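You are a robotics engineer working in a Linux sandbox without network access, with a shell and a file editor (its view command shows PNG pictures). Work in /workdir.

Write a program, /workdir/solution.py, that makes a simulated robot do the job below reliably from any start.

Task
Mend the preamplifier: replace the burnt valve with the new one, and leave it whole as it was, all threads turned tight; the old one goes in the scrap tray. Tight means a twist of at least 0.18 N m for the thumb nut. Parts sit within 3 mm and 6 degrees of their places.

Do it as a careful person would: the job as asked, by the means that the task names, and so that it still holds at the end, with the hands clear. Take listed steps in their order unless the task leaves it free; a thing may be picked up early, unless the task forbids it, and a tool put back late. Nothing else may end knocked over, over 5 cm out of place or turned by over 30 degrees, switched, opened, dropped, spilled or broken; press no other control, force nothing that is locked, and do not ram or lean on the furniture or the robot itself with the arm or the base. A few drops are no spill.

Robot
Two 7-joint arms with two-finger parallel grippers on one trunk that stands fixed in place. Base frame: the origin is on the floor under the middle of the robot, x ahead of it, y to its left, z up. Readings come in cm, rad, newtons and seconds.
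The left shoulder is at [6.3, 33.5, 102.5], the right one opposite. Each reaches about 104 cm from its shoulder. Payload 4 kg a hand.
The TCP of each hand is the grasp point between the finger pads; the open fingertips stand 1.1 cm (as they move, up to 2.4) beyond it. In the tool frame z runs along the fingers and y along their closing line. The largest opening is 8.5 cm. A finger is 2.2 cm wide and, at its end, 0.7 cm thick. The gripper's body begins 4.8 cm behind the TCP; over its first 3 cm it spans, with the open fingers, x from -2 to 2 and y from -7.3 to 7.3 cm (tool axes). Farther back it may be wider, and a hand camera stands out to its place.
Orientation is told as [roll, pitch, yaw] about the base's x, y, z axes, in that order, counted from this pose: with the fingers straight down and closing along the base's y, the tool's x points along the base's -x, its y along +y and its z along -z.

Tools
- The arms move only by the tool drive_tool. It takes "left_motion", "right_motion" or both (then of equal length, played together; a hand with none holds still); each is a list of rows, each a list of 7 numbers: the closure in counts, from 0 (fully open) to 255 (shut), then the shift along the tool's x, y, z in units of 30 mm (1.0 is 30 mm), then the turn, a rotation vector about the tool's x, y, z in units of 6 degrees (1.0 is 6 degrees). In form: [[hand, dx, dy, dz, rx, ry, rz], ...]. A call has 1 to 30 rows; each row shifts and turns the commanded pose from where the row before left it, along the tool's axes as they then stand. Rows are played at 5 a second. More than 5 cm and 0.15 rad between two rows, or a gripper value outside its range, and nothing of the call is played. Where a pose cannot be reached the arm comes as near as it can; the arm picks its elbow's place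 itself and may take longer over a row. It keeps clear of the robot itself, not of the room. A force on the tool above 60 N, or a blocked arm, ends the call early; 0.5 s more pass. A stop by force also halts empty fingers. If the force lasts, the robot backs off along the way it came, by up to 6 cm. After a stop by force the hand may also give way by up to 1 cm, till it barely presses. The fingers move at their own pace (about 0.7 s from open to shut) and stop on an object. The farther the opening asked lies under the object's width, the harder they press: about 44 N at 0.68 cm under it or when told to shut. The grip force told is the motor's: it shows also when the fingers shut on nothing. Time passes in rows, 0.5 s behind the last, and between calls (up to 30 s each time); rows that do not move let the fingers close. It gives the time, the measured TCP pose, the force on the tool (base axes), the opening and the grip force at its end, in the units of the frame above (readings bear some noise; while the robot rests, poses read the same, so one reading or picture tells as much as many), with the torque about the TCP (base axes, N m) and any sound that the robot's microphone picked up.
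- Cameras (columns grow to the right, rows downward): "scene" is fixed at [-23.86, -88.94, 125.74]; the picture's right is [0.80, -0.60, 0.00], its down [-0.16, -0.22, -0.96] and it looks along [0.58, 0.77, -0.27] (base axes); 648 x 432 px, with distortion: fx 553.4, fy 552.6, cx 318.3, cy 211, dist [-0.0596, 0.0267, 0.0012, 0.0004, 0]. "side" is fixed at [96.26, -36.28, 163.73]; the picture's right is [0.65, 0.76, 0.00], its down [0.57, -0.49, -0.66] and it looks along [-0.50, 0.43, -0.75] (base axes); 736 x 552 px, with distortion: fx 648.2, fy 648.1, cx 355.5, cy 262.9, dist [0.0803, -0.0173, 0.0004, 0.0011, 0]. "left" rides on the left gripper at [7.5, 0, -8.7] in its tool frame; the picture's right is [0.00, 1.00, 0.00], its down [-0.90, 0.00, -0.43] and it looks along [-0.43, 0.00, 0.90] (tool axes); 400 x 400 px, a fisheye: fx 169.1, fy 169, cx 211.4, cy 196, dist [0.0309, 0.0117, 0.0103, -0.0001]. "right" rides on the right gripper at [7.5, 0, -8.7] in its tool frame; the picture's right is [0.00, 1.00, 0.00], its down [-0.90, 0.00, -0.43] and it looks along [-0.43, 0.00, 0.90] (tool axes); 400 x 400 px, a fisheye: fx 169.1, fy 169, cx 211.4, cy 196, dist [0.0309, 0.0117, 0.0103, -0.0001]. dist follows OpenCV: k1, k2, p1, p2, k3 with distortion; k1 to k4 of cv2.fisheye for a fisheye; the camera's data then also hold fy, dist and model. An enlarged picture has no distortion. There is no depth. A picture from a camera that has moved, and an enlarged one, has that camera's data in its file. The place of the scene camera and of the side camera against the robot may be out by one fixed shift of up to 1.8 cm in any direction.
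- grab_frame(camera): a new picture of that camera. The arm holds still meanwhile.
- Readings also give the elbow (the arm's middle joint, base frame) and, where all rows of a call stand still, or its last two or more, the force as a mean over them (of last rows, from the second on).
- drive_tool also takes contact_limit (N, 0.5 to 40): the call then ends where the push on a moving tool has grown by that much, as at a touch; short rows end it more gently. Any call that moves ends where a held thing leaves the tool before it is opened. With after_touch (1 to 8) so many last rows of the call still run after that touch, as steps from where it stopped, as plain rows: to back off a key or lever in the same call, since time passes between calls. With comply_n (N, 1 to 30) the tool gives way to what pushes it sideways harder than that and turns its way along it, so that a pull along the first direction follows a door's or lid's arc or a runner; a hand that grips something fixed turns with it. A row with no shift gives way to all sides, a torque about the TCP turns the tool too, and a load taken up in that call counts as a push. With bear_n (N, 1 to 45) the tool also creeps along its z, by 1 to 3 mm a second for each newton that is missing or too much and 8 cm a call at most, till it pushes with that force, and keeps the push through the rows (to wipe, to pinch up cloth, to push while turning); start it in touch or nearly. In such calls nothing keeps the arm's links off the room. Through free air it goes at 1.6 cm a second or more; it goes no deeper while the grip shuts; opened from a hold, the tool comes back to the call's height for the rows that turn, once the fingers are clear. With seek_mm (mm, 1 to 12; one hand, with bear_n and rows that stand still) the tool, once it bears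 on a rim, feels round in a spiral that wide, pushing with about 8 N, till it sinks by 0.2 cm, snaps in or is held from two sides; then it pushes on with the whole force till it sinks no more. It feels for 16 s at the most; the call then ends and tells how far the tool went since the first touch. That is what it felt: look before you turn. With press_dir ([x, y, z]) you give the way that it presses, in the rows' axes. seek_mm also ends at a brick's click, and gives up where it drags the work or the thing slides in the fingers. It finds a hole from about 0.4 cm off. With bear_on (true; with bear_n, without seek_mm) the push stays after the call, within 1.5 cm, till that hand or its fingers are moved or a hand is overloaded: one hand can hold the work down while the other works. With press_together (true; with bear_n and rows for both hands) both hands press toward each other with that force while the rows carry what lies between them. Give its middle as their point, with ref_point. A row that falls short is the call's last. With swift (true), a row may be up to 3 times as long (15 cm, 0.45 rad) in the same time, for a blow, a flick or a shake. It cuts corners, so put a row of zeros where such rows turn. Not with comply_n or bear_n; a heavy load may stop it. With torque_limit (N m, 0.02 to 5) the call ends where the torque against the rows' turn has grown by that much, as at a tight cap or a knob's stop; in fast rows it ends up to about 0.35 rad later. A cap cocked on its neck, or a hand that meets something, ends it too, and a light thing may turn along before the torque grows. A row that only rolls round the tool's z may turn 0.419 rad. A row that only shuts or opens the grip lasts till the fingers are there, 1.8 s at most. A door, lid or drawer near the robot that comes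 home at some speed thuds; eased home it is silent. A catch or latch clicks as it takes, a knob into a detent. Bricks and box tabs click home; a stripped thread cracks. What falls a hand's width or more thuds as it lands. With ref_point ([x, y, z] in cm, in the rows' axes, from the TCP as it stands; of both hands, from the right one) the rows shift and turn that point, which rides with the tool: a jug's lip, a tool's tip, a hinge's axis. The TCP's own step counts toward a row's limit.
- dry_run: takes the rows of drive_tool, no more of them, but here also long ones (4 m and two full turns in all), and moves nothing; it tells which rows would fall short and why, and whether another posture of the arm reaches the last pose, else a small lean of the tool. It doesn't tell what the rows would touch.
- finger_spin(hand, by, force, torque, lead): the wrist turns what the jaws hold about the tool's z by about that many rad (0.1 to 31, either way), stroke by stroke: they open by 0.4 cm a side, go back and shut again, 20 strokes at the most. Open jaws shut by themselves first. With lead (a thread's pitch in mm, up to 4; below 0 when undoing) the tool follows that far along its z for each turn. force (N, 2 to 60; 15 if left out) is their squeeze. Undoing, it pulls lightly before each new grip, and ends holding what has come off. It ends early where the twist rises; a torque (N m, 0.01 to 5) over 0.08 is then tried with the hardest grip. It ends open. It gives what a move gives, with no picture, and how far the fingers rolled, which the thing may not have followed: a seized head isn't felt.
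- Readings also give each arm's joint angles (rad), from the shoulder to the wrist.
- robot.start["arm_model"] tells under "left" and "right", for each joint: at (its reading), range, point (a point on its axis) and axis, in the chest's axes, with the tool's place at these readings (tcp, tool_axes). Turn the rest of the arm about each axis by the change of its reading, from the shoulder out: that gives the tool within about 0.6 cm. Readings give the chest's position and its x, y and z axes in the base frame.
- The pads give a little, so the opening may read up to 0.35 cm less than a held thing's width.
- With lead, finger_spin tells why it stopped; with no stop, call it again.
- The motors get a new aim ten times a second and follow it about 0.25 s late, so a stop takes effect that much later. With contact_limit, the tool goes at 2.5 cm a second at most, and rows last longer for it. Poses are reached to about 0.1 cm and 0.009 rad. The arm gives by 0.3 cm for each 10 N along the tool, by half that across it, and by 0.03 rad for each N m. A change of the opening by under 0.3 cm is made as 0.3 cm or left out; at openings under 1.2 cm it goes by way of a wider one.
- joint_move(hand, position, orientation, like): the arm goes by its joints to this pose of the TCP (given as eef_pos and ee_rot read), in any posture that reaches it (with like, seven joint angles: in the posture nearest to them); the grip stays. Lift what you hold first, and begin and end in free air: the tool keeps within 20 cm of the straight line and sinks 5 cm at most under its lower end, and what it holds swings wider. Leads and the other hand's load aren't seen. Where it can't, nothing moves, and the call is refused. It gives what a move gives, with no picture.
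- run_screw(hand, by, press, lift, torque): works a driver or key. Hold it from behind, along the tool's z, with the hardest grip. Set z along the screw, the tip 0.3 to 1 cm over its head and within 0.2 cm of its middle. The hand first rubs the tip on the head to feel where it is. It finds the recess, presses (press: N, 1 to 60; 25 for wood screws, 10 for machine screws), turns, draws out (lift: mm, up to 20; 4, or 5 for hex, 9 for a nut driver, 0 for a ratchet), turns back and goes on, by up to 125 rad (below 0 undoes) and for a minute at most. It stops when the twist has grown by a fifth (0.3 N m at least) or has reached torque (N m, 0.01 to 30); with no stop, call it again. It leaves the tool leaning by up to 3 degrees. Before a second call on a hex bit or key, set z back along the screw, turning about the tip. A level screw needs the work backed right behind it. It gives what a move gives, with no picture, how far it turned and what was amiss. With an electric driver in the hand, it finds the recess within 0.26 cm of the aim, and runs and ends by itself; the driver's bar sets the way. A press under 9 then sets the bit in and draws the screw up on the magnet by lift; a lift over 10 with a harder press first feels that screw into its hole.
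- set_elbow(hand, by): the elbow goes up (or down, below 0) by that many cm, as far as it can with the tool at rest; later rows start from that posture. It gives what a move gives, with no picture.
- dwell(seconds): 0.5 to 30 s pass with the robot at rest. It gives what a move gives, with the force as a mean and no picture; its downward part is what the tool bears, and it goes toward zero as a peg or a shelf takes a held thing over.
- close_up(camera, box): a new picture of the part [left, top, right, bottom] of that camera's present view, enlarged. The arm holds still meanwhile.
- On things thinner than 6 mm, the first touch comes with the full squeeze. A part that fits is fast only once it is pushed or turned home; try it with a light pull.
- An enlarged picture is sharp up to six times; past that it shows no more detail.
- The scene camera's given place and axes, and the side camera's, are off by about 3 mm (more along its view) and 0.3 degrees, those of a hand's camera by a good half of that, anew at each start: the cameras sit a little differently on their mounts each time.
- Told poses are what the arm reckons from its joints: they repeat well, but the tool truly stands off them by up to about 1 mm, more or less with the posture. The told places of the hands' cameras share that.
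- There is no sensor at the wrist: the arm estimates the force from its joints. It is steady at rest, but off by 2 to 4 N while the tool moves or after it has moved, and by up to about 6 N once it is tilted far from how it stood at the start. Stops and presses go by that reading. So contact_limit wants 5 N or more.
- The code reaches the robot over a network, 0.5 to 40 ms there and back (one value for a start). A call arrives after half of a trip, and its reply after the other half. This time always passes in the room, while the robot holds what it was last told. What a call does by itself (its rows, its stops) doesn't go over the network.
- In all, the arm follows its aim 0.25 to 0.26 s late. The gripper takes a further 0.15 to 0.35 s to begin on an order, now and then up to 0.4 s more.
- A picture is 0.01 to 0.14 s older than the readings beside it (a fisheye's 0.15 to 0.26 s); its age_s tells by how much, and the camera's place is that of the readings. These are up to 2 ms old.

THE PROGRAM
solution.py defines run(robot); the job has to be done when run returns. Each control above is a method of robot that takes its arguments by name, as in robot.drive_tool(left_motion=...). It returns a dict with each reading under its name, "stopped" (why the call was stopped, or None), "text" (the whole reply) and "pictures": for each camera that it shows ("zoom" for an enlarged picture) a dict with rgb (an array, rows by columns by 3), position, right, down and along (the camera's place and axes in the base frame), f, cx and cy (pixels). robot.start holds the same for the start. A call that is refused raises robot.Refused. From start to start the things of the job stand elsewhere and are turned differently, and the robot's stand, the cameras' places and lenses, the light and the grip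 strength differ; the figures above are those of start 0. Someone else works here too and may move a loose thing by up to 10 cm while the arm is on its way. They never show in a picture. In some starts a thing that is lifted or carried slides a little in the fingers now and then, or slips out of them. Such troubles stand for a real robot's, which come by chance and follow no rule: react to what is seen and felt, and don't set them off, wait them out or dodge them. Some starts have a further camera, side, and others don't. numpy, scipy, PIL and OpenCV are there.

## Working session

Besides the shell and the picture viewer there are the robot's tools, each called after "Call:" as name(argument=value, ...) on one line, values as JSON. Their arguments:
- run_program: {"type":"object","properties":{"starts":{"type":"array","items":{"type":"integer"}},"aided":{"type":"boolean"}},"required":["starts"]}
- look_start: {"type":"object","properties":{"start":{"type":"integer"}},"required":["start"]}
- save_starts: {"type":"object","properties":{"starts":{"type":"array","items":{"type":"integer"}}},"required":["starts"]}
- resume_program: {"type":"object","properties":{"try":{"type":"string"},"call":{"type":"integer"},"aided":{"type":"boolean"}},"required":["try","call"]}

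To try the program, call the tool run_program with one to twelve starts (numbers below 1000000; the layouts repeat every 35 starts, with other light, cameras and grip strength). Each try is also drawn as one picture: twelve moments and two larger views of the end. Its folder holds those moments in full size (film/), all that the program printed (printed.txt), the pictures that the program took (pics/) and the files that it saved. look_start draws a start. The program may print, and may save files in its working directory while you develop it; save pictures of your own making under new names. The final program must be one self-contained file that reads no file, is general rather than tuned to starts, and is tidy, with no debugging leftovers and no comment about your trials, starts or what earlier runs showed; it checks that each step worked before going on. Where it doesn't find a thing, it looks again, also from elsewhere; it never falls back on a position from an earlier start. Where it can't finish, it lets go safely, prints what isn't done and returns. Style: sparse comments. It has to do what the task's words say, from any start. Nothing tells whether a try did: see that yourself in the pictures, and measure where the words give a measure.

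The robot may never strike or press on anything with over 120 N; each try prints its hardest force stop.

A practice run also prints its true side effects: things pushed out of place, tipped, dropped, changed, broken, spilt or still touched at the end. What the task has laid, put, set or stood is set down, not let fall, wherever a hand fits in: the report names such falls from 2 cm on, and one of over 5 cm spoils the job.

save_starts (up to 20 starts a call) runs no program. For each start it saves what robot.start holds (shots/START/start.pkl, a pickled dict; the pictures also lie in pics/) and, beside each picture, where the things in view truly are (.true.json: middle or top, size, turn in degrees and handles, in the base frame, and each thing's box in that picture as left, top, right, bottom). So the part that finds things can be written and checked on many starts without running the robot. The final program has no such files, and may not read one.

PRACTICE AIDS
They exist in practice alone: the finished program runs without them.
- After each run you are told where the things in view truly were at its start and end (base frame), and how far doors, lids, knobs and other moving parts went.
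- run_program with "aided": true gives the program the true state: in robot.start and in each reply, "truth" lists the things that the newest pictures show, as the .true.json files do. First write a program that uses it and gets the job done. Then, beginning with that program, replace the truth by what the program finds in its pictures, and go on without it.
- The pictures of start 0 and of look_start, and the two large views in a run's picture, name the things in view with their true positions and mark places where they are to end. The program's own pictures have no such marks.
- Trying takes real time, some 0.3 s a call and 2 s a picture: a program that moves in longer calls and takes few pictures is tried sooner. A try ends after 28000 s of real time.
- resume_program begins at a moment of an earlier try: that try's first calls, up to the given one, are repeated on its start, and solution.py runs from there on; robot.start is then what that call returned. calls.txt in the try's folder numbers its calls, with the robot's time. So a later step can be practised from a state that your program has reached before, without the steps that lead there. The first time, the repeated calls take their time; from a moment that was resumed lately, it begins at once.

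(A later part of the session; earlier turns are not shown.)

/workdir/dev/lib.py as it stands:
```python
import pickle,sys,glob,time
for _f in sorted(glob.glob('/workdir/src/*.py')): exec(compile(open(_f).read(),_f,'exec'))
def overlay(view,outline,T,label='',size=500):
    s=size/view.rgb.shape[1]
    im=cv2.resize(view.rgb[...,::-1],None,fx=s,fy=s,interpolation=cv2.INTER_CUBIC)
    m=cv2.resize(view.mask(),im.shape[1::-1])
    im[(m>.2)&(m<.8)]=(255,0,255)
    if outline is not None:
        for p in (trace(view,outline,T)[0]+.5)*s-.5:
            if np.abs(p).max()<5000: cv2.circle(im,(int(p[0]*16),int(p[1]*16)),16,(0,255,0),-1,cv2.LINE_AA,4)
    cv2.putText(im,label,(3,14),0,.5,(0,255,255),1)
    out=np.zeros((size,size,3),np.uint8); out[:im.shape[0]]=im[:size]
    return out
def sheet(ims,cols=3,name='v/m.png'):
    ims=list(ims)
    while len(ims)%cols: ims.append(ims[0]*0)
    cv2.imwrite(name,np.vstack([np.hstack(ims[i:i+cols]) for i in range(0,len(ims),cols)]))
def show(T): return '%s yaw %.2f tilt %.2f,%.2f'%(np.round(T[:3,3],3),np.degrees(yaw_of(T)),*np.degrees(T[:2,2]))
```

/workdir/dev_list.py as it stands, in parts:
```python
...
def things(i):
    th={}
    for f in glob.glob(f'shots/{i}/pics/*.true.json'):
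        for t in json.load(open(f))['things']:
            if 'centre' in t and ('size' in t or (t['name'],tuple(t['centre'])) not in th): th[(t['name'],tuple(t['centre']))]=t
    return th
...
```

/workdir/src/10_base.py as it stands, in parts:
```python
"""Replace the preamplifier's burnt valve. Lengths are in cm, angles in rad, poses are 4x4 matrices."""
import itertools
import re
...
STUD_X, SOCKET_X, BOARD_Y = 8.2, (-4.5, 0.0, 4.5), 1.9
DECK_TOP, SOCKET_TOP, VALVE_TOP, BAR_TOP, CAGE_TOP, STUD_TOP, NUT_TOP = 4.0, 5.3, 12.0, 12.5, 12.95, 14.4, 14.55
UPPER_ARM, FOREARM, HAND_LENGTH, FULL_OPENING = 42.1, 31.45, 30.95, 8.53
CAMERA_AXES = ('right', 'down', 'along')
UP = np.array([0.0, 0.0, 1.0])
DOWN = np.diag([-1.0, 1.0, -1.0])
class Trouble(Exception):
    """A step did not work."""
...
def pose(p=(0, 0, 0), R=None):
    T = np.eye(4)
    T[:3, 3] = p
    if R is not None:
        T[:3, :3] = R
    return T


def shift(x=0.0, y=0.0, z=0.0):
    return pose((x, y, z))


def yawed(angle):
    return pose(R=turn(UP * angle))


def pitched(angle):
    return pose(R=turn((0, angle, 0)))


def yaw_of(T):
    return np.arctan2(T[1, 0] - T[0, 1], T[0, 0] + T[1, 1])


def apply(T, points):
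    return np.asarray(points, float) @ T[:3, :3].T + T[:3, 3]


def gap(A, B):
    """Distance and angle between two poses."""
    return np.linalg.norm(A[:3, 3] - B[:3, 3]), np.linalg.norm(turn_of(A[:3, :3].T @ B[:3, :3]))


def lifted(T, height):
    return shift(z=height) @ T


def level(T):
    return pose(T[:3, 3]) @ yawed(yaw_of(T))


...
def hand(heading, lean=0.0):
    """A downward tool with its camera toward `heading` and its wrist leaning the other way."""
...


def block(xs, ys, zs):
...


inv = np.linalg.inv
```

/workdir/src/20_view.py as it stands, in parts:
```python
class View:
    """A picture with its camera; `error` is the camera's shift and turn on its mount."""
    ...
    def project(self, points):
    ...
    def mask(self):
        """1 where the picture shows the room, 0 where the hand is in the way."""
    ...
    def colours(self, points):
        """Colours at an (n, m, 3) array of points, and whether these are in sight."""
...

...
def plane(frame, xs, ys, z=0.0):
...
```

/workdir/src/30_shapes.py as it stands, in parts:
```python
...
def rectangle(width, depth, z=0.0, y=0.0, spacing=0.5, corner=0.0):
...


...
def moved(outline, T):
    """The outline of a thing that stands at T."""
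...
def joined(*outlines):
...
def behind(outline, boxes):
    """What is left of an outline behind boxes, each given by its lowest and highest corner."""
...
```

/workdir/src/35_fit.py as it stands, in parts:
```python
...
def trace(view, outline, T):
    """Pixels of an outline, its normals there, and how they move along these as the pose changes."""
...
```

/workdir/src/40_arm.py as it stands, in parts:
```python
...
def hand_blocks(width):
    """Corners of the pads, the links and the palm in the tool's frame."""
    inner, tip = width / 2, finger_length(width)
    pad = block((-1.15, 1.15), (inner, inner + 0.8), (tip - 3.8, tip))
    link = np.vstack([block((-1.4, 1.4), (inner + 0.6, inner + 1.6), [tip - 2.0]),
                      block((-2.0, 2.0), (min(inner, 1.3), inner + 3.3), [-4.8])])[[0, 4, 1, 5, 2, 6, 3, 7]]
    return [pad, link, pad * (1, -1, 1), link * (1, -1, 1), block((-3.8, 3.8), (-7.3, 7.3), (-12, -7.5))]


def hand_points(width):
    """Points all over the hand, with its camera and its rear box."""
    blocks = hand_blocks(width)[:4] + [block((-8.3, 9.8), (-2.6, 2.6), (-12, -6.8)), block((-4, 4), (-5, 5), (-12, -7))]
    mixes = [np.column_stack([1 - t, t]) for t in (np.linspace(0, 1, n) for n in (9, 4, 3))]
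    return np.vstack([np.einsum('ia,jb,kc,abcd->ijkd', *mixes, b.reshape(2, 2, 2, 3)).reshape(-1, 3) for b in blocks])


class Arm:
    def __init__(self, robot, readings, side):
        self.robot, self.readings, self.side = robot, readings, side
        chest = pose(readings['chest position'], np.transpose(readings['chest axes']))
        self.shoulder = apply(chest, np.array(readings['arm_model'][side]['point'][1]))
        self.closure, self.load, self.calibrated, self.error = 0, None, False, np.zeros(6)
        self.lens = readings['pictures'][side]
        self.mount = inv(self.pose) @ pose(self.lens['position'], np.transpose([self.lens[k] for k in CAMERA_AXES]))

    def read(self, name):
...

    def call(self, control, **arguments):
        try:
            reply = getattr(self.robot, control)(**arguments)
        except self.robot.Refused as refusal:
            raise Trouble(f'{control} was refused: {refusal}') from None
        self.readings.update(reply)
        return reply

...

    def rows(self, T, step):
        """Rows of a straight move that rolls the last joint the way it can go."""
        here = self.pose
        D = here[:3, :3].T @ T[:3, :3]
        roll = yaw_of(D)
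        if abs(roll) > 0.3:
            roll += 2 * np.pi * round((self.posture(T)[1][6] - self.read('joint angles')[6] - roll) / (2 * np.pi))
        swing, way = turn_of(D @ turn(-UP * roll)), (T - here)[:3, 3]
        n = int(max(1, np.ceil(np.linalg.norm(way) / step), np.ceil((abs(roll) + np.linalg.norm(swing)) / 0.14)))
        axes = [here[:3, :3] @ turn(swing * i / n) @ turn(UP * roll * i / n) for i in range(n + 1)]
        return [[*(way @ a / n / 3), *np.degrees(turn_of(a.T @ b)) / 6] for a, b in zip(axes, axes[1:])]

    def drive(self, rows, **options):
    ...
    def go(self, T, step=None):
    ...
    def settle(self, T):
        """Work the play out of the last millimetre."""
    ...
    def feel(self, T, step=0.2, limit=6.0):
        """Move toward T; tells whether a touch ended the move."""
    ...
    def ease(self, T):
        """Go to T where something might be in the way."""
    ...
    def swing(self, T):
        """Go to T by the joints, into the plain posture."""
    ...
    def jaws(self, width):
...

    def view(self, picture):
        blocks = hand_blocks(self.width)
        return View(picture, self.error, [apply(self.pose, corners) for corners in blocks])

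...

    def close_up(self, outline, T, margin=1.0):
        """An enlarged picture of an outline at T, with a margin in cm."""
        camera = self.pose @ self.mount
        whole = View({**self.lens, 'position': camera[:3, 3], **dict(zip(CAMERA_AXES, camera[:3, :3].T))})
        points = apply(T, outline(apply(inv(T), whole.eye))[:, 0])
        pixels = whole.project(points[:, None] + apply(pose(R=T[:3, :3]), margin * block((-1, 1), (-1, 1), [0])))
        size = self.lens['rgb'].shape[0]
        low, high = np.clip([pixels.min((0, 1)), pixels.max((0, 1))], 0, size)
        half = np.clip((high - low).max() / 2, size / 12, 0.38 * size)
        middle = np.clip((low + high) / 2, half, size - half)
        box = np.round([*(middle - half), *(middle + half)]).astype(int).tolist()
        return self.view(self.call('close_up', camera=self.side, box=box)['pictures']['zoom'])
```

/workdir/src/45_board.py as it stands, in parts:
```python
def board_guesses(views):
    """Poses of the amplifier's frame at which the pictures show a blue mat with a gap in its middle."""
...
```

View /workdir/v/m.png

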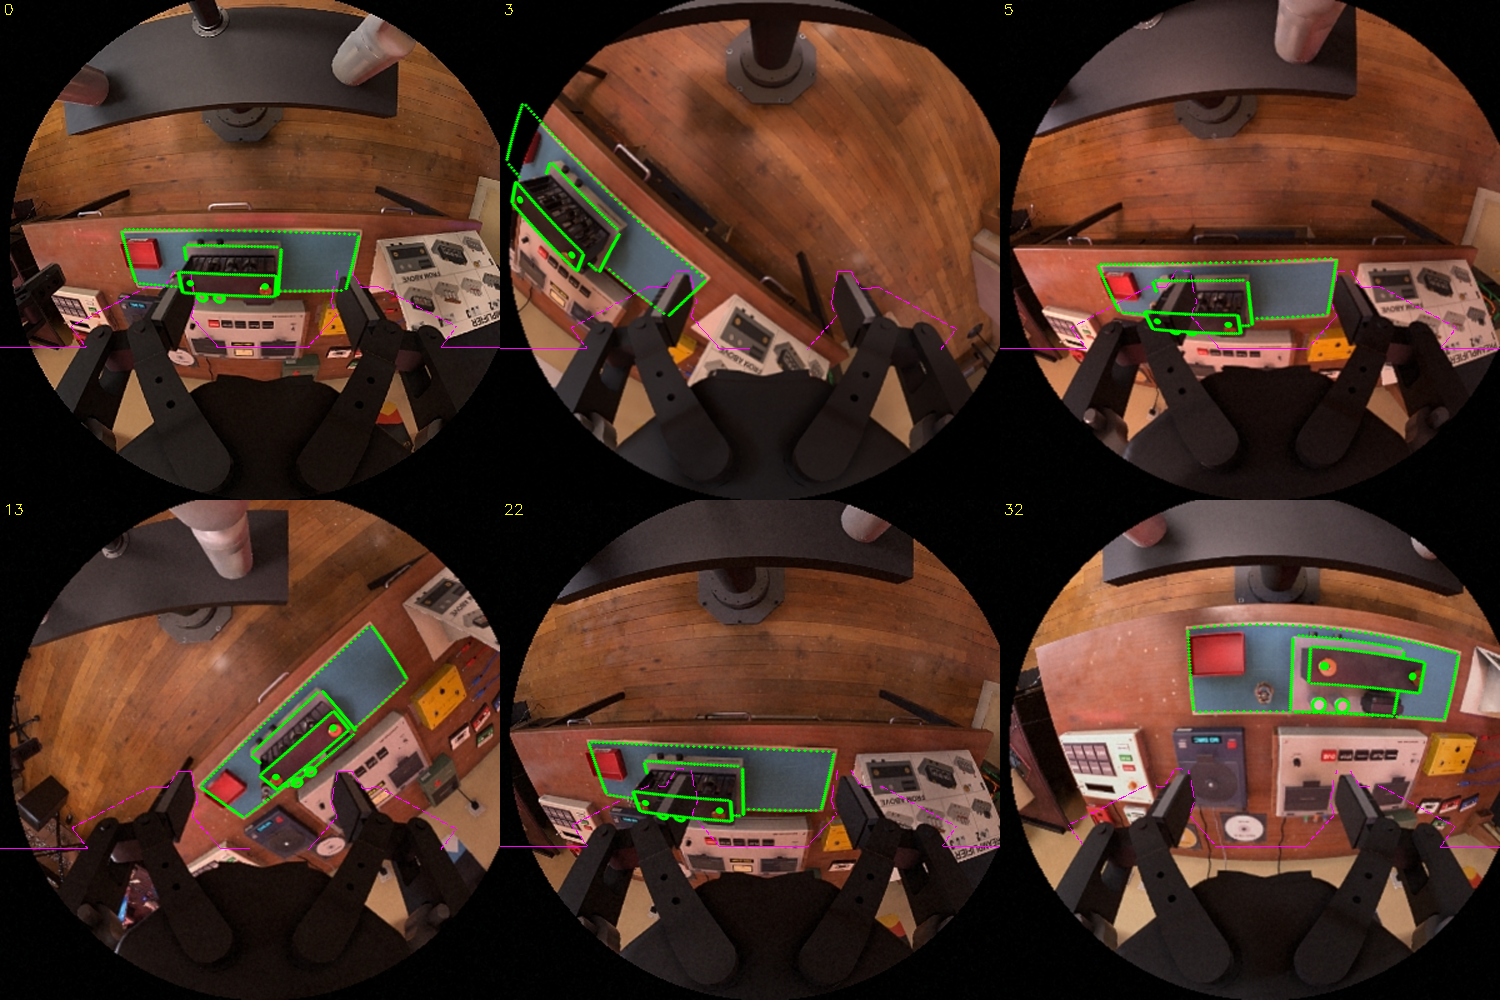

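```bash
cd /workdir; python - <<'E'
s=open('src/40_arm.py').read()
s=s.replace("block((-3.8, 3.8), (-7.3, 7.3), (-12, -7.5))]","block((-3.8, 2.0), (-6, 6), (-8, -5.3))]")
s=s.replace("""self.closure, self.load, self.calibrated, self.error = 0, None, False, np.zeros(6)""","""self.closure, self.load, self.error, self.calibrated, self.still = 0, None, np.zeros(6), False, True""")
s=s.replace("""    def call(self, control, **arguments):
        try:""","""    def call(self, control, **arguments):
        if 'camera' in arguments and not self.still:
            self.call('dwell', seconds=0.5)
        self.still = control == 'dwell' or 'camera' in arguments
        try:""")
s=s.replace("""    def rows(self, T, step):""","""    def within_reach(self, T, reach=69.0):
        way = apply(T, (0, 0, -HAND_LENGTH)) - self.shoulder
        excess = 1 - np.sqrt(max(reach ** 2 - way[2] ** 2, 0)) / np.hypot(*way[:2])
        return shift(*(-max(excess, 0) * way[:2])) @ T

    def outward(self, point):
        way = point - self.shoulder
        return np.arctan2(way[1], way[0])

    def rows(self, T, step):""")
a=s.index("    def view(self, picture):"); b=s.index("    def close_up(")
s=s[:a]+'''    def view(self, picture, of_load=False):
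        blocks = hand_blocks(self.width)
        if self.load and not of_load:
            blocks.append(apply(self.load.in_hand, self.load.corners))
        return View(picture, self.error, [apply(self.pose, corners) for corners in blocks])

'''+s[b:]
s=s.replace("def close_up(self, outline, T, margin=1.0):","def close_up(self, outline, T, margin=1.0, of_load=False):")
s=s.replace("['pictures']['zoom'])","['pictures']['zoom'], of_load)")
open('src/40_arm.py','w').write(s)
E
cat > src/50_bench.py <<'E'


class Part:
    """A loose part. `rise` is the TCP's height over its top in the grip, `home` its place in the amplifier."""

    def __init__(self, name, outline, size, rise=0.0, home=None, spots=()):
        self.name, self.outline, self.size, self.rise, self.home, self.spots = name, outline, size, rise, home, spots
        self.round = size[0] == size[1]
        self.opening = min(size[1] + (1.8 if size[1] < 5 else 3), FULL_OPENING)
        self.corners = block((-size[0] / 2, size[0] / 2), (-size[1] / 2, size[1] / 2), (-size[2], 0))
        self.seated, self.pose, self.in_hand = home is not None, None, None


class Bench:
    """What stands where, and the looking that keeps this up to date."""

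    def __init__(self, robot):
        self.readings = dict(robot.start)
        self.arms = [Arm(robot, self.readings, side) for side in ('left', 'right')]
        self.arm = self.amp = self.board = None
        nut_spots = ((-20, 2.1), (-27, 2.1), (25, 7.5), (31, 7.5), (17, -4))
        self.nuts = [Part(f'{side} nut', nut_outline, (2.6, 2.6, 1.6), 1.1, shift(x, 0, NUT_TOP), nut_spots)
                     for side, x in (('left', -STUD_X), ('right', STUD_X))]
        self.cage = Part('cage', cage_outline, (21, 5.6, 8.95), -0.35, shift(z=CAGE_TOP), ((-24, -4.3), (-24, 7)))
        self.bar = Part('clamp bar', bar_outline, (19, 3.4, 0.8), 1.7, shift(z=BAR_TOP), ((-24, 7.6), (-24, -5)))
        self.valves = [Part('valve', valve_outline, (2.8, 2.8, 7.8), -1.6, shift(x, 0, VALVE_TOP)) for x in SOCKET_X]
        self.new = Part('new valve', valve_outline, (2.8, 2.8, 7.8), -1.6)
        self.tray = Part('tray', tray_outline, (11.5, 8.5, 3.0))
        self.parts = [*self.nuts, self.cage, self.bar, *self.valves, self.new, self.tray]

    def place_amplifier(self, T):
        self.amp = T
        for part in self.parts:
            if part.seated:
                part.pose = T @ part.home

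    def stud(self, nut):
        return self.amp @ shift(nut.home[0, 3], 0, STUD_TOP)

    def amplifier_outline(self):
        boxes = [((-10.3, 5, 4), (-2.2, 9.4, 9.2)), ((1.6, 5.8, 4), (4.4, 8.6, 9)), ((6.1, 5.8, 4), (8.9, 8.6, 9)),
                 ((-8.8, -1.5, 4), (8.8, 1.5, VALVE_TOP))]
        pieces = [moved(nut_outline, nut.home) if nut.seated else moved(stud_outline, inv(self.amp) @ self.stud(nut))
                  for nut in self.nuts]
        for cover in [part for part in (self.cage, self.bar) if part.seated][:1]:
            pieces.append(moved(cover.outline, cover.home))
            boxes.append(apply(cover.home, cover.corners)[[0, -1]] + ((-0.2,), (0.2,)))
        return joined(behind(chassis_outline, boxes), *pieces)

    def obstacles(self, but):
        """Upright boxes, each as the pose of its top and its half sizes; beside the board, room is left for others."""
        boxes = [(self.amp @ shift(x, y, z), half) for x, y, z, *half in (
            (0, 2.5, DECK_TOP, 12, 7.5), (5.25, -5.6, 3, 3.2, 0.7), (-6.25, 7.2, 9.3, 4.1, 2.2), (5.25, 7.2, 9, 3.7, 1.5),
            (-STUD_X, 0, STUD_TOP, 0.6, 0.6), (STUD_X, 0, STUD_TOP, 0.6, 0.6))]
        boxes += [(self.board @ shift(x, y, z), half) for x, y, z, *half in (
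            (17.5, 6.4, 1.4, 2, 2), (0, 33.5, 7, 80, 20), (-56.5, 12, 30, 20, 20))]
        boxes += [(self.tray.pose @ shift(s * x, s * y), half)
                  for x, y, *half in ((5.6, 0, 0.15, 4.25), (0, 4.1, 5.75, 0.15)) for s in (-1, 1)]
        for part in self.parts:
            if part not in (but, self.tray):
                corners = apply(inv(level(part.pose)) @ part.pose, part.corners)
                low, high = corners.min(0), corners.max(0)
                boxes.append((level(part.pose) @ shift(*(low + high)[:2] / 2, high[2]), (high - low)[:2] / 2))
        return np.array([inv(T) for T, _ in boxes]), np.array([(*half, 0) for _, half in boxes])

    @staticmethod
    def clearance(points, obstacles):
        frames, halves = obstacles
        local = points @ frames[:, :3, :3].transpose(0, 2, 1) + frames[:, None, :3, 3]
        local[..., :2] = abs(local[..., :2])
        return (local - halves[:, None]).max(2).min()

    def raised(self, T, part=None, grip=None):
        """T, lifted till the hand and its load pass over everything on the board."""
        points = hand_points(3.0)
        part = part or (self.arm and self.arm.load)
        if part:
            points = np.vstack([points, apply(part.in_hand if grip is None else inv(grip), part.corners)])
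        return lifted(T, max(0, self.amp[2, 3] + NUT_TOP + 1.6 - apply(T, points)[:, 2].min()))

    def overhead(self, T):
        return self.arm.within_reach(lifted(T, self.amp[2, 3] + 37 - T[2, 3]))

    def rest_pose(self, arm):
        place = arm.shoulder + (44, 6 * np.sign(arm.shoulder[1]), 13)
        return pose(place) @ hand(-np.sign(arm.shoulder[1]))

    def retire(self):
        if self.arm:
            self.arm.go(self.raised(self.arm.pose))
            self.arm.go(self.overhead(self.arm.pose))
            self.arm.swing(self.rest_pose(self.arm))
            self.arm = None

    def travel(self, arm, T):
        """Take a hand to T by way of the free air over the board."""
        if arm is not self.arm:
            self.retire()
            self.arm = arm
            arm.go(self.overhead(T))
        if np.hypot(*(T - arm.pose)[:2, 3]) > 1.5 or gap(T, arm.pose)[1] > 0.12:
            arm.go(self.raised(arm.pose))
            arm.go(self.raised(T))
        (arm.go if self.raised(T)[2, 3] < T[2, 3] + 0.5 else arm.ease)(T)

    def viewpoint(self, arm, point, height, turned=0.0, lean=0.0):
        return arm.within_reach(pose(point + UP * height) @ hand(arm.outward(point) + turned, lean))

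    def nearest_arm(self, point):
        return min(self.arms, key=lambda arm: np.linalg.norm(point - arm.shoulder))

    def find_amplifier(self):
        """Find the board in whole pictures, then the amplifier from near by."""
        pictures = self.readings['pictures']
        views = [View(picture) for name, picture in pictures.items() if name in ('scene', 'side')]
        views += [arm.view(pictures[arm.side]) for arm in self.arms]
        for arm in self.arms:
            arm.swing(self.rest_pose(arm))
        for _ in range(3):
            for guess in board_guesses(views):
                self.place_amplifier(guess)
                arm = self.nearest_arm(guess[:3, 3])
                self.travel(arm, self.viewpoint(arm, guess[:3, 3], 29, np.sign(-arm.shoulder[1])))
                if self.fit_amplifier((3, 3, 2, 0, 0, 0.1)):
                    return
                views.append(arm.view(arm.call('grab_frame', camera=arm.side)['pictures'][arm.side]))
            self.retire()
            views = [arm.view(arm.call('grab_frame', camera=arm.side)['pictures'][arm.side]) for arm in self.arms]
            views.append(View(self.arms[0].call('grab_frame', camera='scene')['pictures']['scene']))
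        raise Trouble('the amplifier was not found')

    def fit_amplifier(self, span):
        outline = self.amplifier_outline()
        view = self.arm.close_up(outline, self.amp, span[0])
        T, share = matches([view], outline, self.amp, span)[0]
        if share > 0.55:
            self.place_amplifier(T)
        return share > 0.55

    def sight_amplifier(self):
        if not (self.fit_amplifier((1, 1, 0.1, 0, 0, 0.03)) or self.fit_amplifier((11, 11, 0.1, 0, 0, 0.5))):
            raise Trouble('the amplifier is not in sight')

    def calibrate(self, arm):
        """Work out how the hand's camera sits on its mount, from the nuts as seen from several sides."""
        seen = []
        for turned, lean, height in ((-2.1, 0, 22), (-0.7, 0.35, 22), (0, 0, 27), (0.7, -0.35, 22), (2.1, 0, 22)):
            self.travel(arm, self.viewpoint(arm, self.amp[:3, 3], height, turned, lean))
            for k, nut in enumerate(self.nuts):
                view = arm.close_up(nut_outline, nut.pose)
                T, share = matches([view], nut_outline, nut.pose, (0.8, 0.8, 0.3, 0, 0, 0))[0]
                if share > 0.5:
                    seen.append((view.picture, k, view.project(T[:3, 3])))

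        def misses(x):
            places = x[6:].reshape(2, 3)
            angles = [(View(picture, x[:6]).project(places[k]) - pixel) / picture['f'] for picture, k, pixel in seen]
            return np.r_[np.ravel(angles) / 0.0015, x[:3] / 0.15, x[3:6] / 0.0025]

        fit = least_squares(misses, np.r_[np.zeros(6), [nut.pose[:3, 3] for nut in self.nuts][0],
                                          self.nuts[1].pose[:3, 3]], loss='soft_l1', x_scale='jac')
        left, right = fit.x[6:].reshape(2, 3)
        if len(seen) < 6 or np.median(abs(fit.fun)) > 1.5 or abs(np.linalg.norm(right - left) - 2 * STUD_X) > 0.25:
            self.sight_amplifier()
            raise Trouble('the nuts were not seen well')
        arm.error, arm.calibrated = fit.x[:6], True
        self.place_amplifier(pose((left + right) / 2 - NUT_TOP * UP) @ yawed(np.arctan2(*(right - left)[1::-1])))

    def survey(self):
        self.find_amplifier()
        middle = self.amp[:3, 3]
        for arm in sorted(self.arms, key=lambda arm: arm is not self.arm):
            if not arm.calibrated and np.hypot(*(middle - arm.shoulder)[:2]) < 84:
                self.calibrate(arm)
        self.board = self.amp
        self.new.pose, self.tray.pose = self.board @ shift(17.5, 6.4, 7.9), self.board @ shift(27.2, -1.6, 3.0)

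    def sight(self, part, reach=1.0):
        """Look for a part near its last place; tells whether it was seen."""
        span = (reach, reach, 0.05, 0, 0, 0 if part.round else reach / 10)
        view = self.arm.close_up(part.outline, part.pose, reach + 0.3)
        T, share = matches([view], part.outline, part.pose, span)[0]
        if share > 0.55:
            part.pose = T
        return share > 0.55

    def hunt(self, part):
        """Search for a part that is not where it was."""
        raise Trouble(f'the {part.name} was not found')

    def sight_load(self):
        """Measure how the load sits in the fingers, which may have let it slide."""
        arm, part = self.arm, self.arm.load
        outline = moved(part.outline, part.in_hand)
        view = arm.close_up(outline, arm.pose, 0.8, of_load=True)
        T, share = matches([view], outline, arm.pose, (1, 0, 1, 0, 0.2, 0), (0.3, 0.03, 0.3, 0.004, 0.1, 0.004))[0]
        if share > 0.45:
            part.in_hand = inv(arm.pose) @ T @ part.in_hand

    def sight_target(self, outline, T):
        """The exact place of a stud or a socket."""
        view = self.arm.close_up(outline, T, 0.5)
        found, share = matches([view], outline, T, (0.2, 0.2, 0, 0, 0, 0), (0.15, 0.15, 0.01, 0, 0, 0))[0]
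        return found if share > 0.5 else T

    def find_burnt_valve(self):
        """The burnt valve's top is milky; a sound one's is a mirror and full of contrast."""
        arm = self.nearest_arm(self.amp[:3, 3])
        for turned in (1.0, -1.0, 0.0):
            self.travel(arm, self.viewpoint(arm, self.amp[:3, 3], 21, turned * np.sign(-arm.shoulder[1])))
            self.sight_amplifier()
            view = arm.close_up(lambda eye: rectangle(12, 3, VALVE_TOP), self.amp)
            contrasts = []
            for valve in self.valves:
                disc = plane(valve.pose, *[np.linspace(-0.7, 0.7, 25)] * 2, -1.4)
                low, high = np.percentile(view.colours(disc)[0].sum(-1) + 10, (15, 85))
                contrasts.append(np.log(high / low))
            first, second, _ = np.argsort(contrasts)
            if contrasts[first] < 0.65 * contrasts[second]:
                self.burnt = self.valves[first]
                self.burnt.name, self.new.home = 'burnt valve', self.burnt.home
                return
        raise Trouble('no valve looks burnt')
E
cat > src/60_job.py <<'E'


class Job(Bench):
    def grips(self, part):
        """Ways to hold a part: its pose, the tool's pose in its frame, and a cost."""
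        leans = (0,) if part in self.nuts else (0, 0.1, -0.1, 0.2, -0.2, 0.3, -0.3)
        for lean in leans:
            rise = part.rise + (1.1 * abs(np.sin(lean)) - 2.3 * (1 - np.cos(lean)) if part is self.bar else 0)
            for angle in np.radians(np.arange(0, 360, 30 if part.round else 180)):
                if part.round:
                    start = pose(part.pose[:3, 3]) @ yawed(yaw_of(self.amp) + angle)
                    yield start, shift(z=rise) @ hand(0, lean), 10 * abs(lean)
                else:
                    yield part.pose, shift(z=rise) @ hand(angle, lean), 10 * abs(lean)

    def cost(self, arm, part, T, grip, obstacles):
        tool = T @ grip
        strain = arm.strain(tool) + arm.strain(self.raised(tool, part, grip))
        if strain == np.inf:
            return strain
        points = apply(tool, hand_points(part.opening))
        room = self.clearance(points, obstacles)
        if room < 0.1 or points[:, 2].min() < self.amp[2, 3]:
            return np.inf
        return strain + 3 * max(1.2 - room, 0)

    def best_place(self, arm, part, start, grip, places):
        obstacles = self.obstacles(part)
        return min([(np.inf, None)] + [(extra + self.cost(arm, part, T, grip, obstacles), T) for T, extra in places(start)],
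                   key=lambda option: option[0])

    def plan(self, part, places):
        """The arm and the grip that serve best both where the part is and where it is to go."""
        obstacles, best = self.obstacles(part), (np.inf,)
        options = [(extra + (arm is not self.arm) + self.cost(arm, part, start, grip, obstacles), arm, start, grip)
                   for arm in self.arms if arm.calibrated for start, grip, extra in self.grips(part)]
        for cost, arm, start, grip in sorted(options, key=lambda option: option[0])[:40]:
            if cost < best[0]:
                cost += self.best_place(arm, part, start, grip, places)[0]
                best = min(best, (cost, arm, start, grip), key=lambda option: option[0])
        if best[0] == np.inf:
            raise Trouble(f'no hand can get at the {part.name}')
        return best[1:]

    def parking(self, part):
        """Free places on the mat."""
        obstacles, found = self.obstacles(part), []
        for rank, spot in enumerate(part.spots):
            T = self.board @ shift(*spot, part.size[2])
            footprint = plane(T, *(np.linspace(-s / 2, s / 2, 15) for s in part.size[:2]), -part.size[2])
            if self.clearance(footprint.reshape(-1, 3), obstacles) > 0.5:
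                found += [(T @ yawed(angle), 0.5 * rank) for angle in (QUARTERS if part.round else [0])]
        return lambda start: found

    def homing(self, part):
        def places(start):
            home = self.amp @ part.home
            if part in self.nuts:
                return [(home @ yawed(angle), 0) for angle in QUARTERS]
            return [(pose(home[:3, 3]) @ yawed(yaw_of(start)) if part.round else home, 0)]
        return places

    def scrapping(self, start):
        """Poses of a valve that leans far over, with its pins on the tray's floor."""
        floor = self.tray.pose @ shift(z=-2.6)
        return [(floor @ yawed(angle) @ shift(3.3, 0, 0.8 * np.sin(lean)) @ pitched(-lean) @ shift(z=7.8),
                 20 * (0.87 - lean) + 2 * abs(np.sin(angle)))
                for lean in (0.87, 0.75, 0.6, 0.45) for angle in np.add.outer((0, np.pi), (0, 0.3, -0.3, 0.6, -0.6)).flat]

    def reach_for(self, part, places):
        """Put open fingers round a part, looking at it on the way."""
        for _ in range(5):
            arm, part.pose, grip = self.plan(part, places)
            hover = lifted(part.pose @ grip, max(3.2 - part.rise, 2.5))
            for height in dict.fromkeys((self.raised(hover)[2, 3] + 2, hover[2, 3])):
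                before, T = part.pose, part.pose @ grip
                self.travel(arm, lifted(T, height - T[2, 3]))
                if abs(arm.width - part.opening) > 0.3:
                    arm.jaws(part.opening)
                if not self.sight(part):
                    self.hunt(part)
                    break
                if gap(before, part.pose)[0] > 0.7:
                    break
            else:
                T = part.pose @ grip
                arm.go(lifted(T, arm.pose[2, 3] - T[2, 3]))
                arm.ease(T)
                arm.settle(T)
                return arm
        raise Trouble(f'the {part.name} does not stay in place')

    def grasp(self, arm, part):
        arm.jaws(0)
        if abs(arm.width - part.size[1] + 0.1) > 0.35:
            raise Trouble(f'the fingers missed the {part.name}')
        part.in_hand = inv(arm.pose) @ part.pose
        part.in_hand[1, 3] = 0
        arm.load, part.seated = part, False

    def take(self, part, places):
        if not (self.arm and self.arm.load):
            arm = self.reach_for(part, places)
            self.grasp(arm, part)
            arm.go(lifted(arm.pose, 3.0), step=0.4)
        self.arm.go(self.raised(self.arm.pose))

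    def bring(self, part, places):
        """Carry the load over the best of its places, and give that place."""
        arm = self.arm
        cost, goal = self.best_place(arm, part, arm.pose @ part.in_hand, inv(part.in_hand), places)
        if cost == np.inf:
            raise Trouble(f'there is no place for the {part.name}')
        self.travel(arm, self.raised(goal @ inv(part.in_hand)))
        self.sight_load()
        return goal

    def height_over(self, goal):
        return (self.arm.pose @ self.arm.load.in_hand - goal)[2, 3]

    def touch_down(self, goal, leeway):
        """Lower the load till it bears; tells whether it came within `leeway` of its goal."""
        arm = self.arm
        T = lifted(goal @ inv(arm.load.in_hand), -0.7)
        for _ in range(2):
            arm.feel(T)
            if self.height_over(goal) < leeway:
                return True
        return False

    def let_go(self, opening=None):
        arm, part = self.arm, self.arm.load
        part.pose, arm.load = arm.pose @ part.in_hand, None
        arm.jaws(opening or part.opening)

    def rise(self):
        self.arm.go(self.raised(self.arm.pose))

    def set_down(self, part, places):
        goal = self.bring(part, places)
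        self.travel(self.arm, lifted(goal @ inv(part.in_hand), 1.5))
        if not self.touch_down(goal, 0.5):
            raise Trouble(f'something lies under the {part.name}')
        self.let_go()
        part.pose = lifted(level(part.pose), (goal - part.pose)[2, 3])
        self.rise()

    def insert(self, part, goal, entry, leeway):
        """Lower the load into its place from `entry` above it, and feel for the hole if it meets a rim."""
        arm = self.arm
        for attempt in range(3):
            self.travel(arm, lifted(goal @ inv(part.in_hand), entry))
            self.sight_load()
            above = lifted(goal @ inv(part.in_hand), entry)
            arm.go(above)
            arm.settle(above)
            if self.touch_down(goal, leeway):
                return
            if attempt:
                arm.drive([[0] * 6] * 5, bear_n=8, seek_mm=4, press_dir=(-UP @ arm.pose[:3, :3]).tolist())
                if self.touch_down(goal, leeway):
                    return
            arm.go(lifted(arm.pose, entry - self.height_over(goal)))
        raise Trouble(f'the {part.name} does not go into its place')

    def look_past_load(self, goal, aside):
        """Look at the amplifier with the load held beside its place."""
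        T = self.raised(goal @ inv(self.arm.load.in_hand))
        self.travel(self.arm, self.arm.within_reach(shift(*aside) @ T, 72))
        self.sight_amplifier()

    def remove_nut(self, nut):
        if nut.seated:
            arm = self.reach_for(nut, self.parking(nut))
            for _ in range(6):
                if 'come off' in (arm.call('finger_spin', hand=arm.side, by=-31, force=25, lead=-1.0)['stopped'] or ''):
                    break
            else:
                raise Trouble(f'the {nut.name} does not come off')
            nut.pose = level(arm.pose @ hand(0)) @ shift(z=-nut.rise)
            self.grasp(arm, nut)
            arm.go(lifted(arm.pose, 1.5), step=0.4)
        self.put_aside(nut)

    def put_aside(self, part):
        self.take(part, self.parking(part))
        self.set_down(part, self.parking(part))

    def scrap_valve(self):
        valve = self.burnt
        self.take(valve, self.scrapping)
        arm = self.arm
        self.travel(arm, arm.within_reach(self.raised(pose(self.tray.pose[:3, 3], arm.pose[:3, :3]))
                                          @ shift(x=-5)))
        if not self.sight(self.tray, 2.0):
            self.hunt(self.tray)
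        goal = self.bring(valve, self.scrapping)
        self.travel(arm, lifted(goal @ inv(valve.in_hand), 1.5))
        if not self.touch_down(goal, 0.8):
            raise Trouble('the burnt valve does not reach the floor of the tray')
        self.let_go()
        arm.go(arm.pose @ shift(z=-4), step=1.0)
        self.rise()
        valve.pose = self.tray.pose @ shift(3.9, 0, -1.0) @ pitched(np.pi / 2)

    def plug_valve(self):
        valve, places = self.new, self.homing(self.new)
        self.take(valve, places)
        arm = self.arm
        goal = self.bring(valve, places)
        self.look_past_load(goal, -6 * goal[:3, 0])
        socket = self.sight_target(socket_outline, self.amp @ valve.home @ shift(z=SOCKET_TOP - VALVE_TOP))
        goal = pose(socket[:3, 3] + UP * (VALVE_TOP - SOCKET_TOP), goal[:3, :3])
        self.insert(valve, goal, 2.0, 0.75)
        reply = arm.drive([[0] * 6] * 10, bear_n=28, press_dir=(-UP @ arm.pose[:3, :3]).tolist())
        if 'snap' not in str(reply.get('heard')) and not arm.feel(lifted(arm.pose, 1.5), limit=8.0):
            raise Trouble('the new valve is not fast in its socket')
        self.let_go()
        self.seat(valve)

    def seat(self, part):
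        self.rise()
        part.seated, part.pose = True, self.amp @ part.home

    def refit(self, part):
        places = self.homing(part)
        self.take(part, places)
        self.look_past_load(self.amp @ part.home, -9 * self.amp[:3, 1])
        left, right = (self.sight_target(stud_outline, self.stud(nut))[:3, 3] for nut in self.nuts)
        self.place_amplifier(shift(*(left + right)[:2] / 2, self.amp[2, 3]) @ yawed(np.arctan2(*(right - left)[1::-1])))
        goal = self.bring(part, places)
        self.insert(part, goal, STUD_TOP - part.home[2, 3] + 1.4, 0.4)
        self.let_go()
        self.seat(part)

    def fasten(self, nut):
        places = self.homing(nut)
        self.take(nut, places)
        arm = self.arm
        goal = self.bring(nut, places)
        self.look_past_load(goal, -5 * goal[:3, 0])
        stud = self.sight_target(stud_outline, self.stud(nut))
        goal = pose(stud[:3, 3] + UP * (NUT_TOP - STUD_TOP), goal[:3, :3])
        self.insert(nut, goal, 2.2, 1.0)
        self.let_go()
        T = goal @ shift(z=0.6 + nut.rise) @ hand(0)
        arm.go(T)
        arm.settle(T)
        for _ in range(6):
            stopped = arm.call('finger_spin', hand=arm.side, by=31, force=20, lead=1.0, torque=0.5)['stopped']
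            if stopped:
                break
        else:
            raise Trouble(f'the {nut.name} does not get tight')
        arm.jaws(nut.opening)
        self.seat(nut)

    def recover(self, trouble):
        arm = self.arm
        if arm:
            if isinstance(trouble, Dropped):
                self.let_go()
            elif not arm.load:
                arm.jaws(max(arm.width, 4.6))
            self.rise()

    def persist(self, step, *arguments):
        for attempts_left in range(4, -1, -1):
            try:
                return step(*arguments)
            except Trouble as trouble:
                print(f'Trouble: {trouble}.')
                self.recover(trouble)
                if not attempts_left:
                    raise

    def steps(self):
        yield 'find the amplifier', self.survey
        for nut in self.nuts:
            yield f'take off the {nut.name}', self.remove_nut, nut
        for part in (self.cage, self.bar):
            yield f'take off the {part.name}', self.put_aside, part
        yield 'find the burnt valve', self.find_burnt_valve
        yield 'put the burnt valve in the tray', self.scrap_valve
        yield 'plug in the new valve', self.plug_valve
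        for part in (self.bar, self.cage):
            yield f'put back the {part.name}', self.refit, part
        for nut in self.nuts:
            yield f'screw on the {nut.name}', self.fasten, nut


def run(robot):
    job = Job(robot)
    steps = list(job.steps())
    try:
        while steps:
            job.persist(*steps[0][1:])
            print(f'Done: {steps.pop(0)[0]}.')
    except Trouble:
        print('Not done:', '; '.join(step[0] for step in steps))
    job.retire()
E
sed -i "s/^UP = np.array/QUARTERS = np.radians(np.arange(0, 360, 45))\nUP = np.array/" src/10_base.py
sed -i 's/^def hand_points(width):/@functools.cache\ndef hand_points(width):/' src/40_arm.py
sed -i 's/^import itertools/import functools\nimport itertools/; /^import re$/d' src/10_base.py
cat > dev/hook.py <<'E'


# ---- development only ----
import pickle as _pk, os as _os, traceback as _tb, time as _time
_REPLAY = None
_log, _sheet, _G = [], [], {'truth': None, 'n': 0, 'job': None}
def _show(T): return '%s y%.2f t%.1f,%.1f' % (np.round(T[:3, 3], 2).tolist(), np.degrees(yaw_of(T)), *np.degrees(T[:2, 2]))
def _pack(r):
    r = dict(r)
    if r.get('pictures'): r['pictures'] = {k: {**p, 'rgb': cv2.imencode('.png', p['rgb'])[1]} for k, p in r['pictures'].items()}
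    return r
def _unpack(r):
    r = dict(r)
    if r.get('pictures'): r['pictures'] = {k: {**p, 'rgb': cv2.imdecode(p['rgb'], 1)} for k, p in r['pictures'].items()}
    return r
class _Rec:
    def __init__(s, robot):
        s.robot, s.Refused, s.old = robot, robot.Refused, []
        s.start = robot.start
        if _REPLAY:
            s.old = _pk.load(open(_REPLAY[0], 'rb'))[:_REPLAY[1] + 1]; s.start = _unpack(s.old[0][2])
        _log.append(('start', {}, _pack(s.start))); _G['truth'] = s.start.get('truth')
    def __getattr__(s, name):
        def call(**k):
            n = _G['n'] = len(_log)
            if n < len(s.old):
                if s.old[n][0] != name: print('!! replay differs', n, name, s.old[n][0])
                r = _unpack(s.old[n][2])
            else:
                r = getattr(s.robot, name)(**k)
            _log.append((name, k, _pack(r)))
            if r.get('truth'): _G['truth'] = r['truth']
            h = k.get('hand') or ('left' if 'left_motion' in k else 'right' if 'right_motion' in k else None)
            if h:
                o = {a: b for a, b in k.items() if a in ('contact_limit', 'bear_n', 'seek_mm', 'by')}
                print('   #%d %s %s n%d %s p%s w%.2f F%s q%s' % (n, h[0], name[:5], len(k.get(h + '_motion', [])), o or '', r[h + '_eef_pos'], r[h + '_gripper_width'], r[h + '_force'], np.round(r[h + '_joint angles'], 1).tolist()),
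                      *['%s=%s' % (a, r[a]) for a in ('stopped', 'heard', 'fingers rolled') if r.get(a)])
            return r
        return call
_matches = matches
def matches(views, outline, T, span, slack=None, count=4):
    m = _matches(views, outline, T, span, slack, count)
    import sys
    who = sys._getframe(1).f_code.co_name; F, share = m[0]; v = views[0]
    job = _G['job']; P = F @ job.arm.load.in_hand if who == 'sight_load' else F
    near = ''
    ts = [t for t in (_G['truth'] or []) if 'foot_top_z' in t]
    if who in ('fit_amplifier', 'sight_target'):
        ts = [t for t in ts if t['name'] == 'preamplifier chassis']
        if ts:
            A = shift(*ts[0]['centre'][:2], ts[0]['foot_top_z'][0]) @ yawed(np.radians(ts[0]['yaw'])) @ shift(y=-1.9)
            near = 'inA ' + _show(inv(A) @ P)
    elif ts:
        t = min(ts, key=lambda t: np.linalg.norm(np.r_[t['centre'][:2], t['foot_top_z'][1]] - P[:3, 3]))
        near = '%s err%s tilt%s' % (t['name'], np.round(P[:3, 3] - np.r_[t['centre'][:2], t['foot_top_z'][1]], 2).tolist(), t['tilt'])
    print('  fit #%d %s %s share %s moved %s | %s' % (_G['n'], who, _show(P), [round(float(s), 2) for _, s in m[:3]], _show(inv(T) @ F), near))
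    im = v.rgb[..., ::-1].copy(); mk = v.mask(); im[mk < .5] = im[mk < .5] // 2 + np.uint8((60, 0, 60))
    for p in trace(v, outline, F)[0]:
        if np.abs(p).max() < 5000: cv2.circle(im, (int(p[0] * 16), int(p[1] * 16)), 12, (0, 255, 0), -1, cv2.LINE_AA, 4)
    cv2.putText(im, '%d %s %.2f' % (_G['n'], who, share), (3, 16), 0, .6, (0, 255, 255), 1)
    cv2.imwrite('fit_%04d.jpg' % _G['n'], im, [cv2.IMWRITE_JPEG_QUALITY, 92])
    _sheet.append(dict(n=_G['n'], who=who, error=job.arm.error if job.arm else None, cover=v.cover, T=T, F=F, P=P, share=share, span=span, slack=slack,
                       load=job.arm and job.arm.load and job.arm.load.name, in_hand=job.arm and job.arm.load and job.arm.load.in_hand, tool=job.arm and job.arm.pose))
    return m
_init = Bench.__init__
def _i(self, robot): _G['job'] = self; _init(self, robot)
Bench.__init__ = _i
_cal = Bench.calibrate
def _c(self, arm): _cal(self, arm); print('  CAL', arm.side, np.round(arm.error[:3], 3), np.round(arm.error[3:], 4), _show(self.amp))
Bench.calibrate = _c
_run = run
def run(robot):
    t = _time.time(); rec = _Rec(robot)
    try: _run(rec)
    except Exception: print(_tb.format_exc())
    _pk.dump(_log, open('log.pkl', 'wb')); _pk.dump(_sheet, open('fits.pkl', 'wb'))
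    print('\n' * 40, 'calls', len(_log), 'real', round(_time.time() - t))
E
cat > build.sh <<'E'
#!/bin/bash
# build.sh            -> dev build;  build.sh final -> clean build;  build.sh RUN CALL -> dev build that replays a log
cd /workdir
if [ "$1" = final ]; then cat src/*.py > solution.py
else cat src/*.py dev/hook.py > solution.py
  [ -n "$2" ] && sed -i "s#^_REPLAY = None#_REPLAY = ('/workdir/runs/$1/log.pkl', $2)#" solution.py
fi
python -m py_compile solution.py && wc -l solution.py
E
chmod +x build.sh; ./build.sh
cat > dev/t6.py <<'E'
# planner check over all layouts, with true places
exec(open('dev/lib.py').read())
sys.path.insert(0,'.'); from dev_list import things
class R: pass
for i in [int(a) for a in sys.argv[1:]] or range(35):
    r=R(); r.start=pickle.load(open(f'shots/{i}/start.pkl','rb')); ch=[t for k,t in things(i).items() if k[0]=='preamplifier chassis'][0]
    j=Job(r); A=shift(*ch['centre'][:2],76.9)@yawed(np.radians(ch['yaw']))@shift(y=-1.9)
    j.place_amplifier(A); j.board=A; j.new.pose, j.tray.pose = A @ shift(17.5, 6.4, 7.9), A @ shift(27.2, -1.6, 3.0)
    for a in j.arms: a.calibrated=np.hypot(*(A[:3,3]-a.shoulder)[:2])<84
    j.burnt=j.valves[2]; j.new.home=j.burnt.home; out='%d %s'%(i,''.join(a.side[0] for a in j.arms if a.calibrated)); t=time.time()
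    for p,kind in [(j.nuts[0],'p'),(j.nuts[1],'p'),(j.cage,'p'),(j.bar,'p'),(j.burnt,'s'),(j.new,'h'),(j.bar,'h'),(j.cage,'h'),(j.nuts[0],'h'),(j.nuts[1],'h')]:
        pl={'p':j.parking,'h':j.homing,'s':lambda p:j.scrapping}[kind](p)
        try: arm,start,grip=j.plan(p,pl)
        except Trouble as e: out+=' | FAIL '+p.name; continue
        j.arm=arm; c,goal=j.best_place(arm,p,start,grip,pl); c0=j.cost(arm,p,start,grip,j.obstacles(p))
        t0,t1=inv(A)@start@grip,inv(A)@goal@grip; hd=lambda T:round(np.degrees(np.arctan2(T[1,0],T[0,0])))
        out+=' |%s %d>%d'%(arm.side[0],hd(t0),hd(t1))+(' L%d'%np.degrees(np.arcsin(t1[2,0])) if abs(t1[2,0])>.01 else '')+(' @%d'%round(t1[0,3]) if kind=='p' and p.round else '')+(' c%.0f'%(c+c0) if c+c0>7 else '')
        p.pose=goal if kind!='s' else j.tray.pose @ shift(3.9, 0, -1.0) @ pitched(np.pi / 2)
    print(out,round(time.time()-t,1))
E
python dev/t6.py
```

```text
1148 solution.py
0 lr |l 0>90 @-20 |l 0>45 @-27 |l 0>0 |l 0>0 |l 0>0 L49 |r 180>180 |l 0>0 |l 0>0 |l 60>0 |l 60>0 0.7
1 lr |l 0>90 @-20 |r 30>90 @31 |l 0>0 |l 0>0 |l 0>0 L55 |r 180>180 |l 0>0 |l 0>0 |l 60>0 |r 60>45 0.9
2 lr |l 0>90 @-20 |l 0>45 @-27 |l 0>0 |l 0>0 |l 0>0 L49 |r 180>180 L17 |l 0>0 |l 0>0 |l 60>0 |l 60>0 0.6
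3 r |r 60>90 @-20 |r 30>90 @31 |r 180>180 L5 | FAIL clamp bar |r 180>0 L49 |r 180>180 |r 180>180 |r 180>180 L5 |r 60>45 |r 60>45 1.0
4 lr |l 0>90 @-20 |l 0>45 @-27 |l 0>0 |l 0>0 |l 0>0 L49 |r 180>180 |l 0>0 |l 0>0 |l 60>0 |l 60>0 0.7
5 lr |l 0>90 @-20 |l 0>45 @-27 |l 0>0 |l 0>0 |l 0>0 L49 |r 150>150 L11 |l 0>0 |l 0>0 |l 60>0 |l 60>0 0.6
6 lr |l 0>90 @-20 |l 0>45 @-27 |l 0>0 |l 0>0 |l 0>0 L49 |r 150>150 L11 |l 0>0 |l 0>0 |l 60>0 |l 60>0 0.6
7 lr |l 0>90 @-20 |l 0>45 @-27 |l 0>0 |l 0>0 |l 0>0 L49 |l 0>0 L5 |l 0>0 |l 0>0 |l 60>0 |l 60>0 0.7
8 lr |l 0>90 @-20 |r 30>90 @31 |l 0>0 |l 0>0 |l 0>0 L55 |r 180>180 |l 0>0 |l 0>0 |l 60>0 |r 60>45 0.7
9 lr |l 0>90 @-20 |l 0>0 @-27 |l 0>0 |l 0>0 |l 0>0 L49 |r 180>180 |l 0>0 |l 0>0 |l 60>0 |l 0>0 0.7
10 lr |l 0>90 @-20 |l 0>45 @-27 |l 0>0 |l 0>0 |l 0>0 L49 |l 0>0 |l 0>0 |l 0>0 |l 60>0 |l 60>0 0.8
11 lr |l 0>90 @-20 |l 0>45 @-27 |l 0>0 |l 0>0 |l 0>0 L49 |r 180>180 |l 0>0 |l 0>0 |l 60>0 |l 60>0 0.8
12 lr |l 0>90 @-20 |r 30>90 @31 |l 0>0 L11 |l 0>0 L5 |r 180>180 L49 |r 180>180 |l 0>0 L5 |l 0>0 L11 |l 60>0 |r 60>45 0.9
13 l |l 0>90 @-20 |l 0>45 @-27 |l 0>0 |l 0>0 |l 0>0 L49 |l 0>0 |l 0>0 |l 0>0 |l 60>0 |l 60>0 0.7
14 lr |l 0>90 @-20 |r 30>90 @31 |l 0>0 L17 |l 0>0 L5 c9 |r 180>180 L49 |r 180>180 |l 0>0 L5 c9 |l 0>0 L17 |l 60>0 |r 60>45 0.8
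15 r |r 60>90 @-20 |r 30>90 @-27 |r 180>180 |r 180>180 |r 180>0 L38 |r 180>180 |r 180>180 |r 180>180 |r 60>45 |r 60>45 1.1
16 l |l 0>90 @-20 |l 0>45 @-27 |l 0>0 |l 0>0 |l 0>0 L49 |l 0>0 |l 0>0 |l 0>0 |l 60>0 |l 60>0 0.7
17 lr |l 0>90 @-20 |l 0>45 @-27 |l 0>0 |l 0>0 |l 0>0 L49 |r 180>180 L17 |l 0>0 |l 0>0 |l 60>0 |l 60>0 0.6
18 lr |l 0>90 @-20 |l 0>45 @-27 |l 0>0 | FAIL clamp bar |l 0>0 L49 | FAIL new valve |l 0>0 |l 0>0 |l 180>0 |l 60>0 0.6
19 lr |l 0>90 @-20 |l 0>45 @-27 |l 0>0 |l 0>0 |l 0>0 L49 |r 150>150 L11 c7 |l 0>0 |l 0>0 |l 60>0 |l 60>0 0.6
20 lr |l 0>90 @-20 |l 0>45 @-27 |l 0>0 |l 0>0 |l 0>0 L49 |r 180>180 |l 0>0 |l 0>0 |l 60>0 |l 60>0 0.6
21 lr |l 0>90 @-20 |l 0>45 @-27 |l 0>0 |l 0>0 |l 0>0 L49 |r 180>180 |l 0>0 |l 0>0 |l 60>0 |l 60>0 0.7
22 lr |l 0>90 @-20 |r 30>90 @31 |l 0>0 L17 |l 0>0 L5 c11 |r 180>180 L49 |r 180>180 |l 0>0 L5 c11 |l 0>0 L17 |l 60>0 |r 60>45 0.8
23 lr |l 0>90 @-20 |l 0>0 @-27 |l 0>0 |l 0>0 |l 0>0 L49 |r 180>180 |l 0>0 |l 0>0 |l 60>0 |l 0>0 0.7
24 lr |l 0>90 @-20 |l 0>45 @-27 |l 0>0 |l 0>0 |l 0>0 L49 |r 180>180 |l 0>0 |l 0>0 |l 60>0 |l 60>0 0.7
25 l |l 0>90 @-20 |l 0>45 @-27 |l 180>180 |l 0>0 |l 0>146 L49 |l 0>0 |l 0>0 |l 180>180 |l 60>0 |l 60>0 0.9
26 lr |l 0>90 @-20 |r 30>90 @31 |l 0>0 L5 |l 0>0 |r 180>180 L49 |r 180>180 |l 0>0 |l 0>0 L5 |l 60>0 |r 60>45 0.9
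27 l |l 0>90 @-20 |l 0>45 @-27 |l 0>0 |l 0>0 |l 0>0 L49 |l 0>0 |l 0>0 |l 0>0 |l 60>0 |l 60>0 0.6
28 lr |l 0>90 @-20 |l 0>0 @-27 |l 0>0 |l 0>0 |l 0>0 L49 |r 180>180 |l 0>0 |l 0>0 |l 60>0 |l 0>0 0.7
29 lr |l 0>90 @-20 |r 30>90 @31 |l 0>0 L11 |l 0>0 L5 |r 180>180 L49 |r 150>150 L5 |l 0>0 L5 |l 0>0 L11 |l 60>0 |r 60>45 0.9
30 lr |l 0>90 @-20 |l 0>0 @-27 |l 0>0 |l 0>0 |l 0>0 L49 |r 180>180 |l 0>0 |l 0>0 |l 60>0 |l 0>0 0.7
31 lr |l 0>90 @-20 |l 0>0 @-27 |l 0>0 |l 0>0 |l 0>0 L49 |r 180>180 |l 0>0 |l 0>0 |l 60>0 |l 0>0 0.8
32 lr |r 60>90 @31 |l 0>90 @-20 |l 0>0 |l 0>0 |l 180>0 L44 |l 0>0 |l 0>0 |l 0>0 |r 60>90 |l 60>0 1.8
33 lr |l 0>90 @-20 |r 30>90 @31 |l 0>0 L5 |l 0>0 |r 180>180 L49 |r 180>180 |l 0>0 |l 0>0 L5 |l 60>0 |r 60>45 1.0
34 lr |l 0>90 @-20 |r 30>90 @17 |l 0>0 L5 |l 0>0 |l 180>0 L44 |r 150>150 L11 |l 0>0 |l 0>0 L5 |l 60>0 |r 90>45 0.9
```

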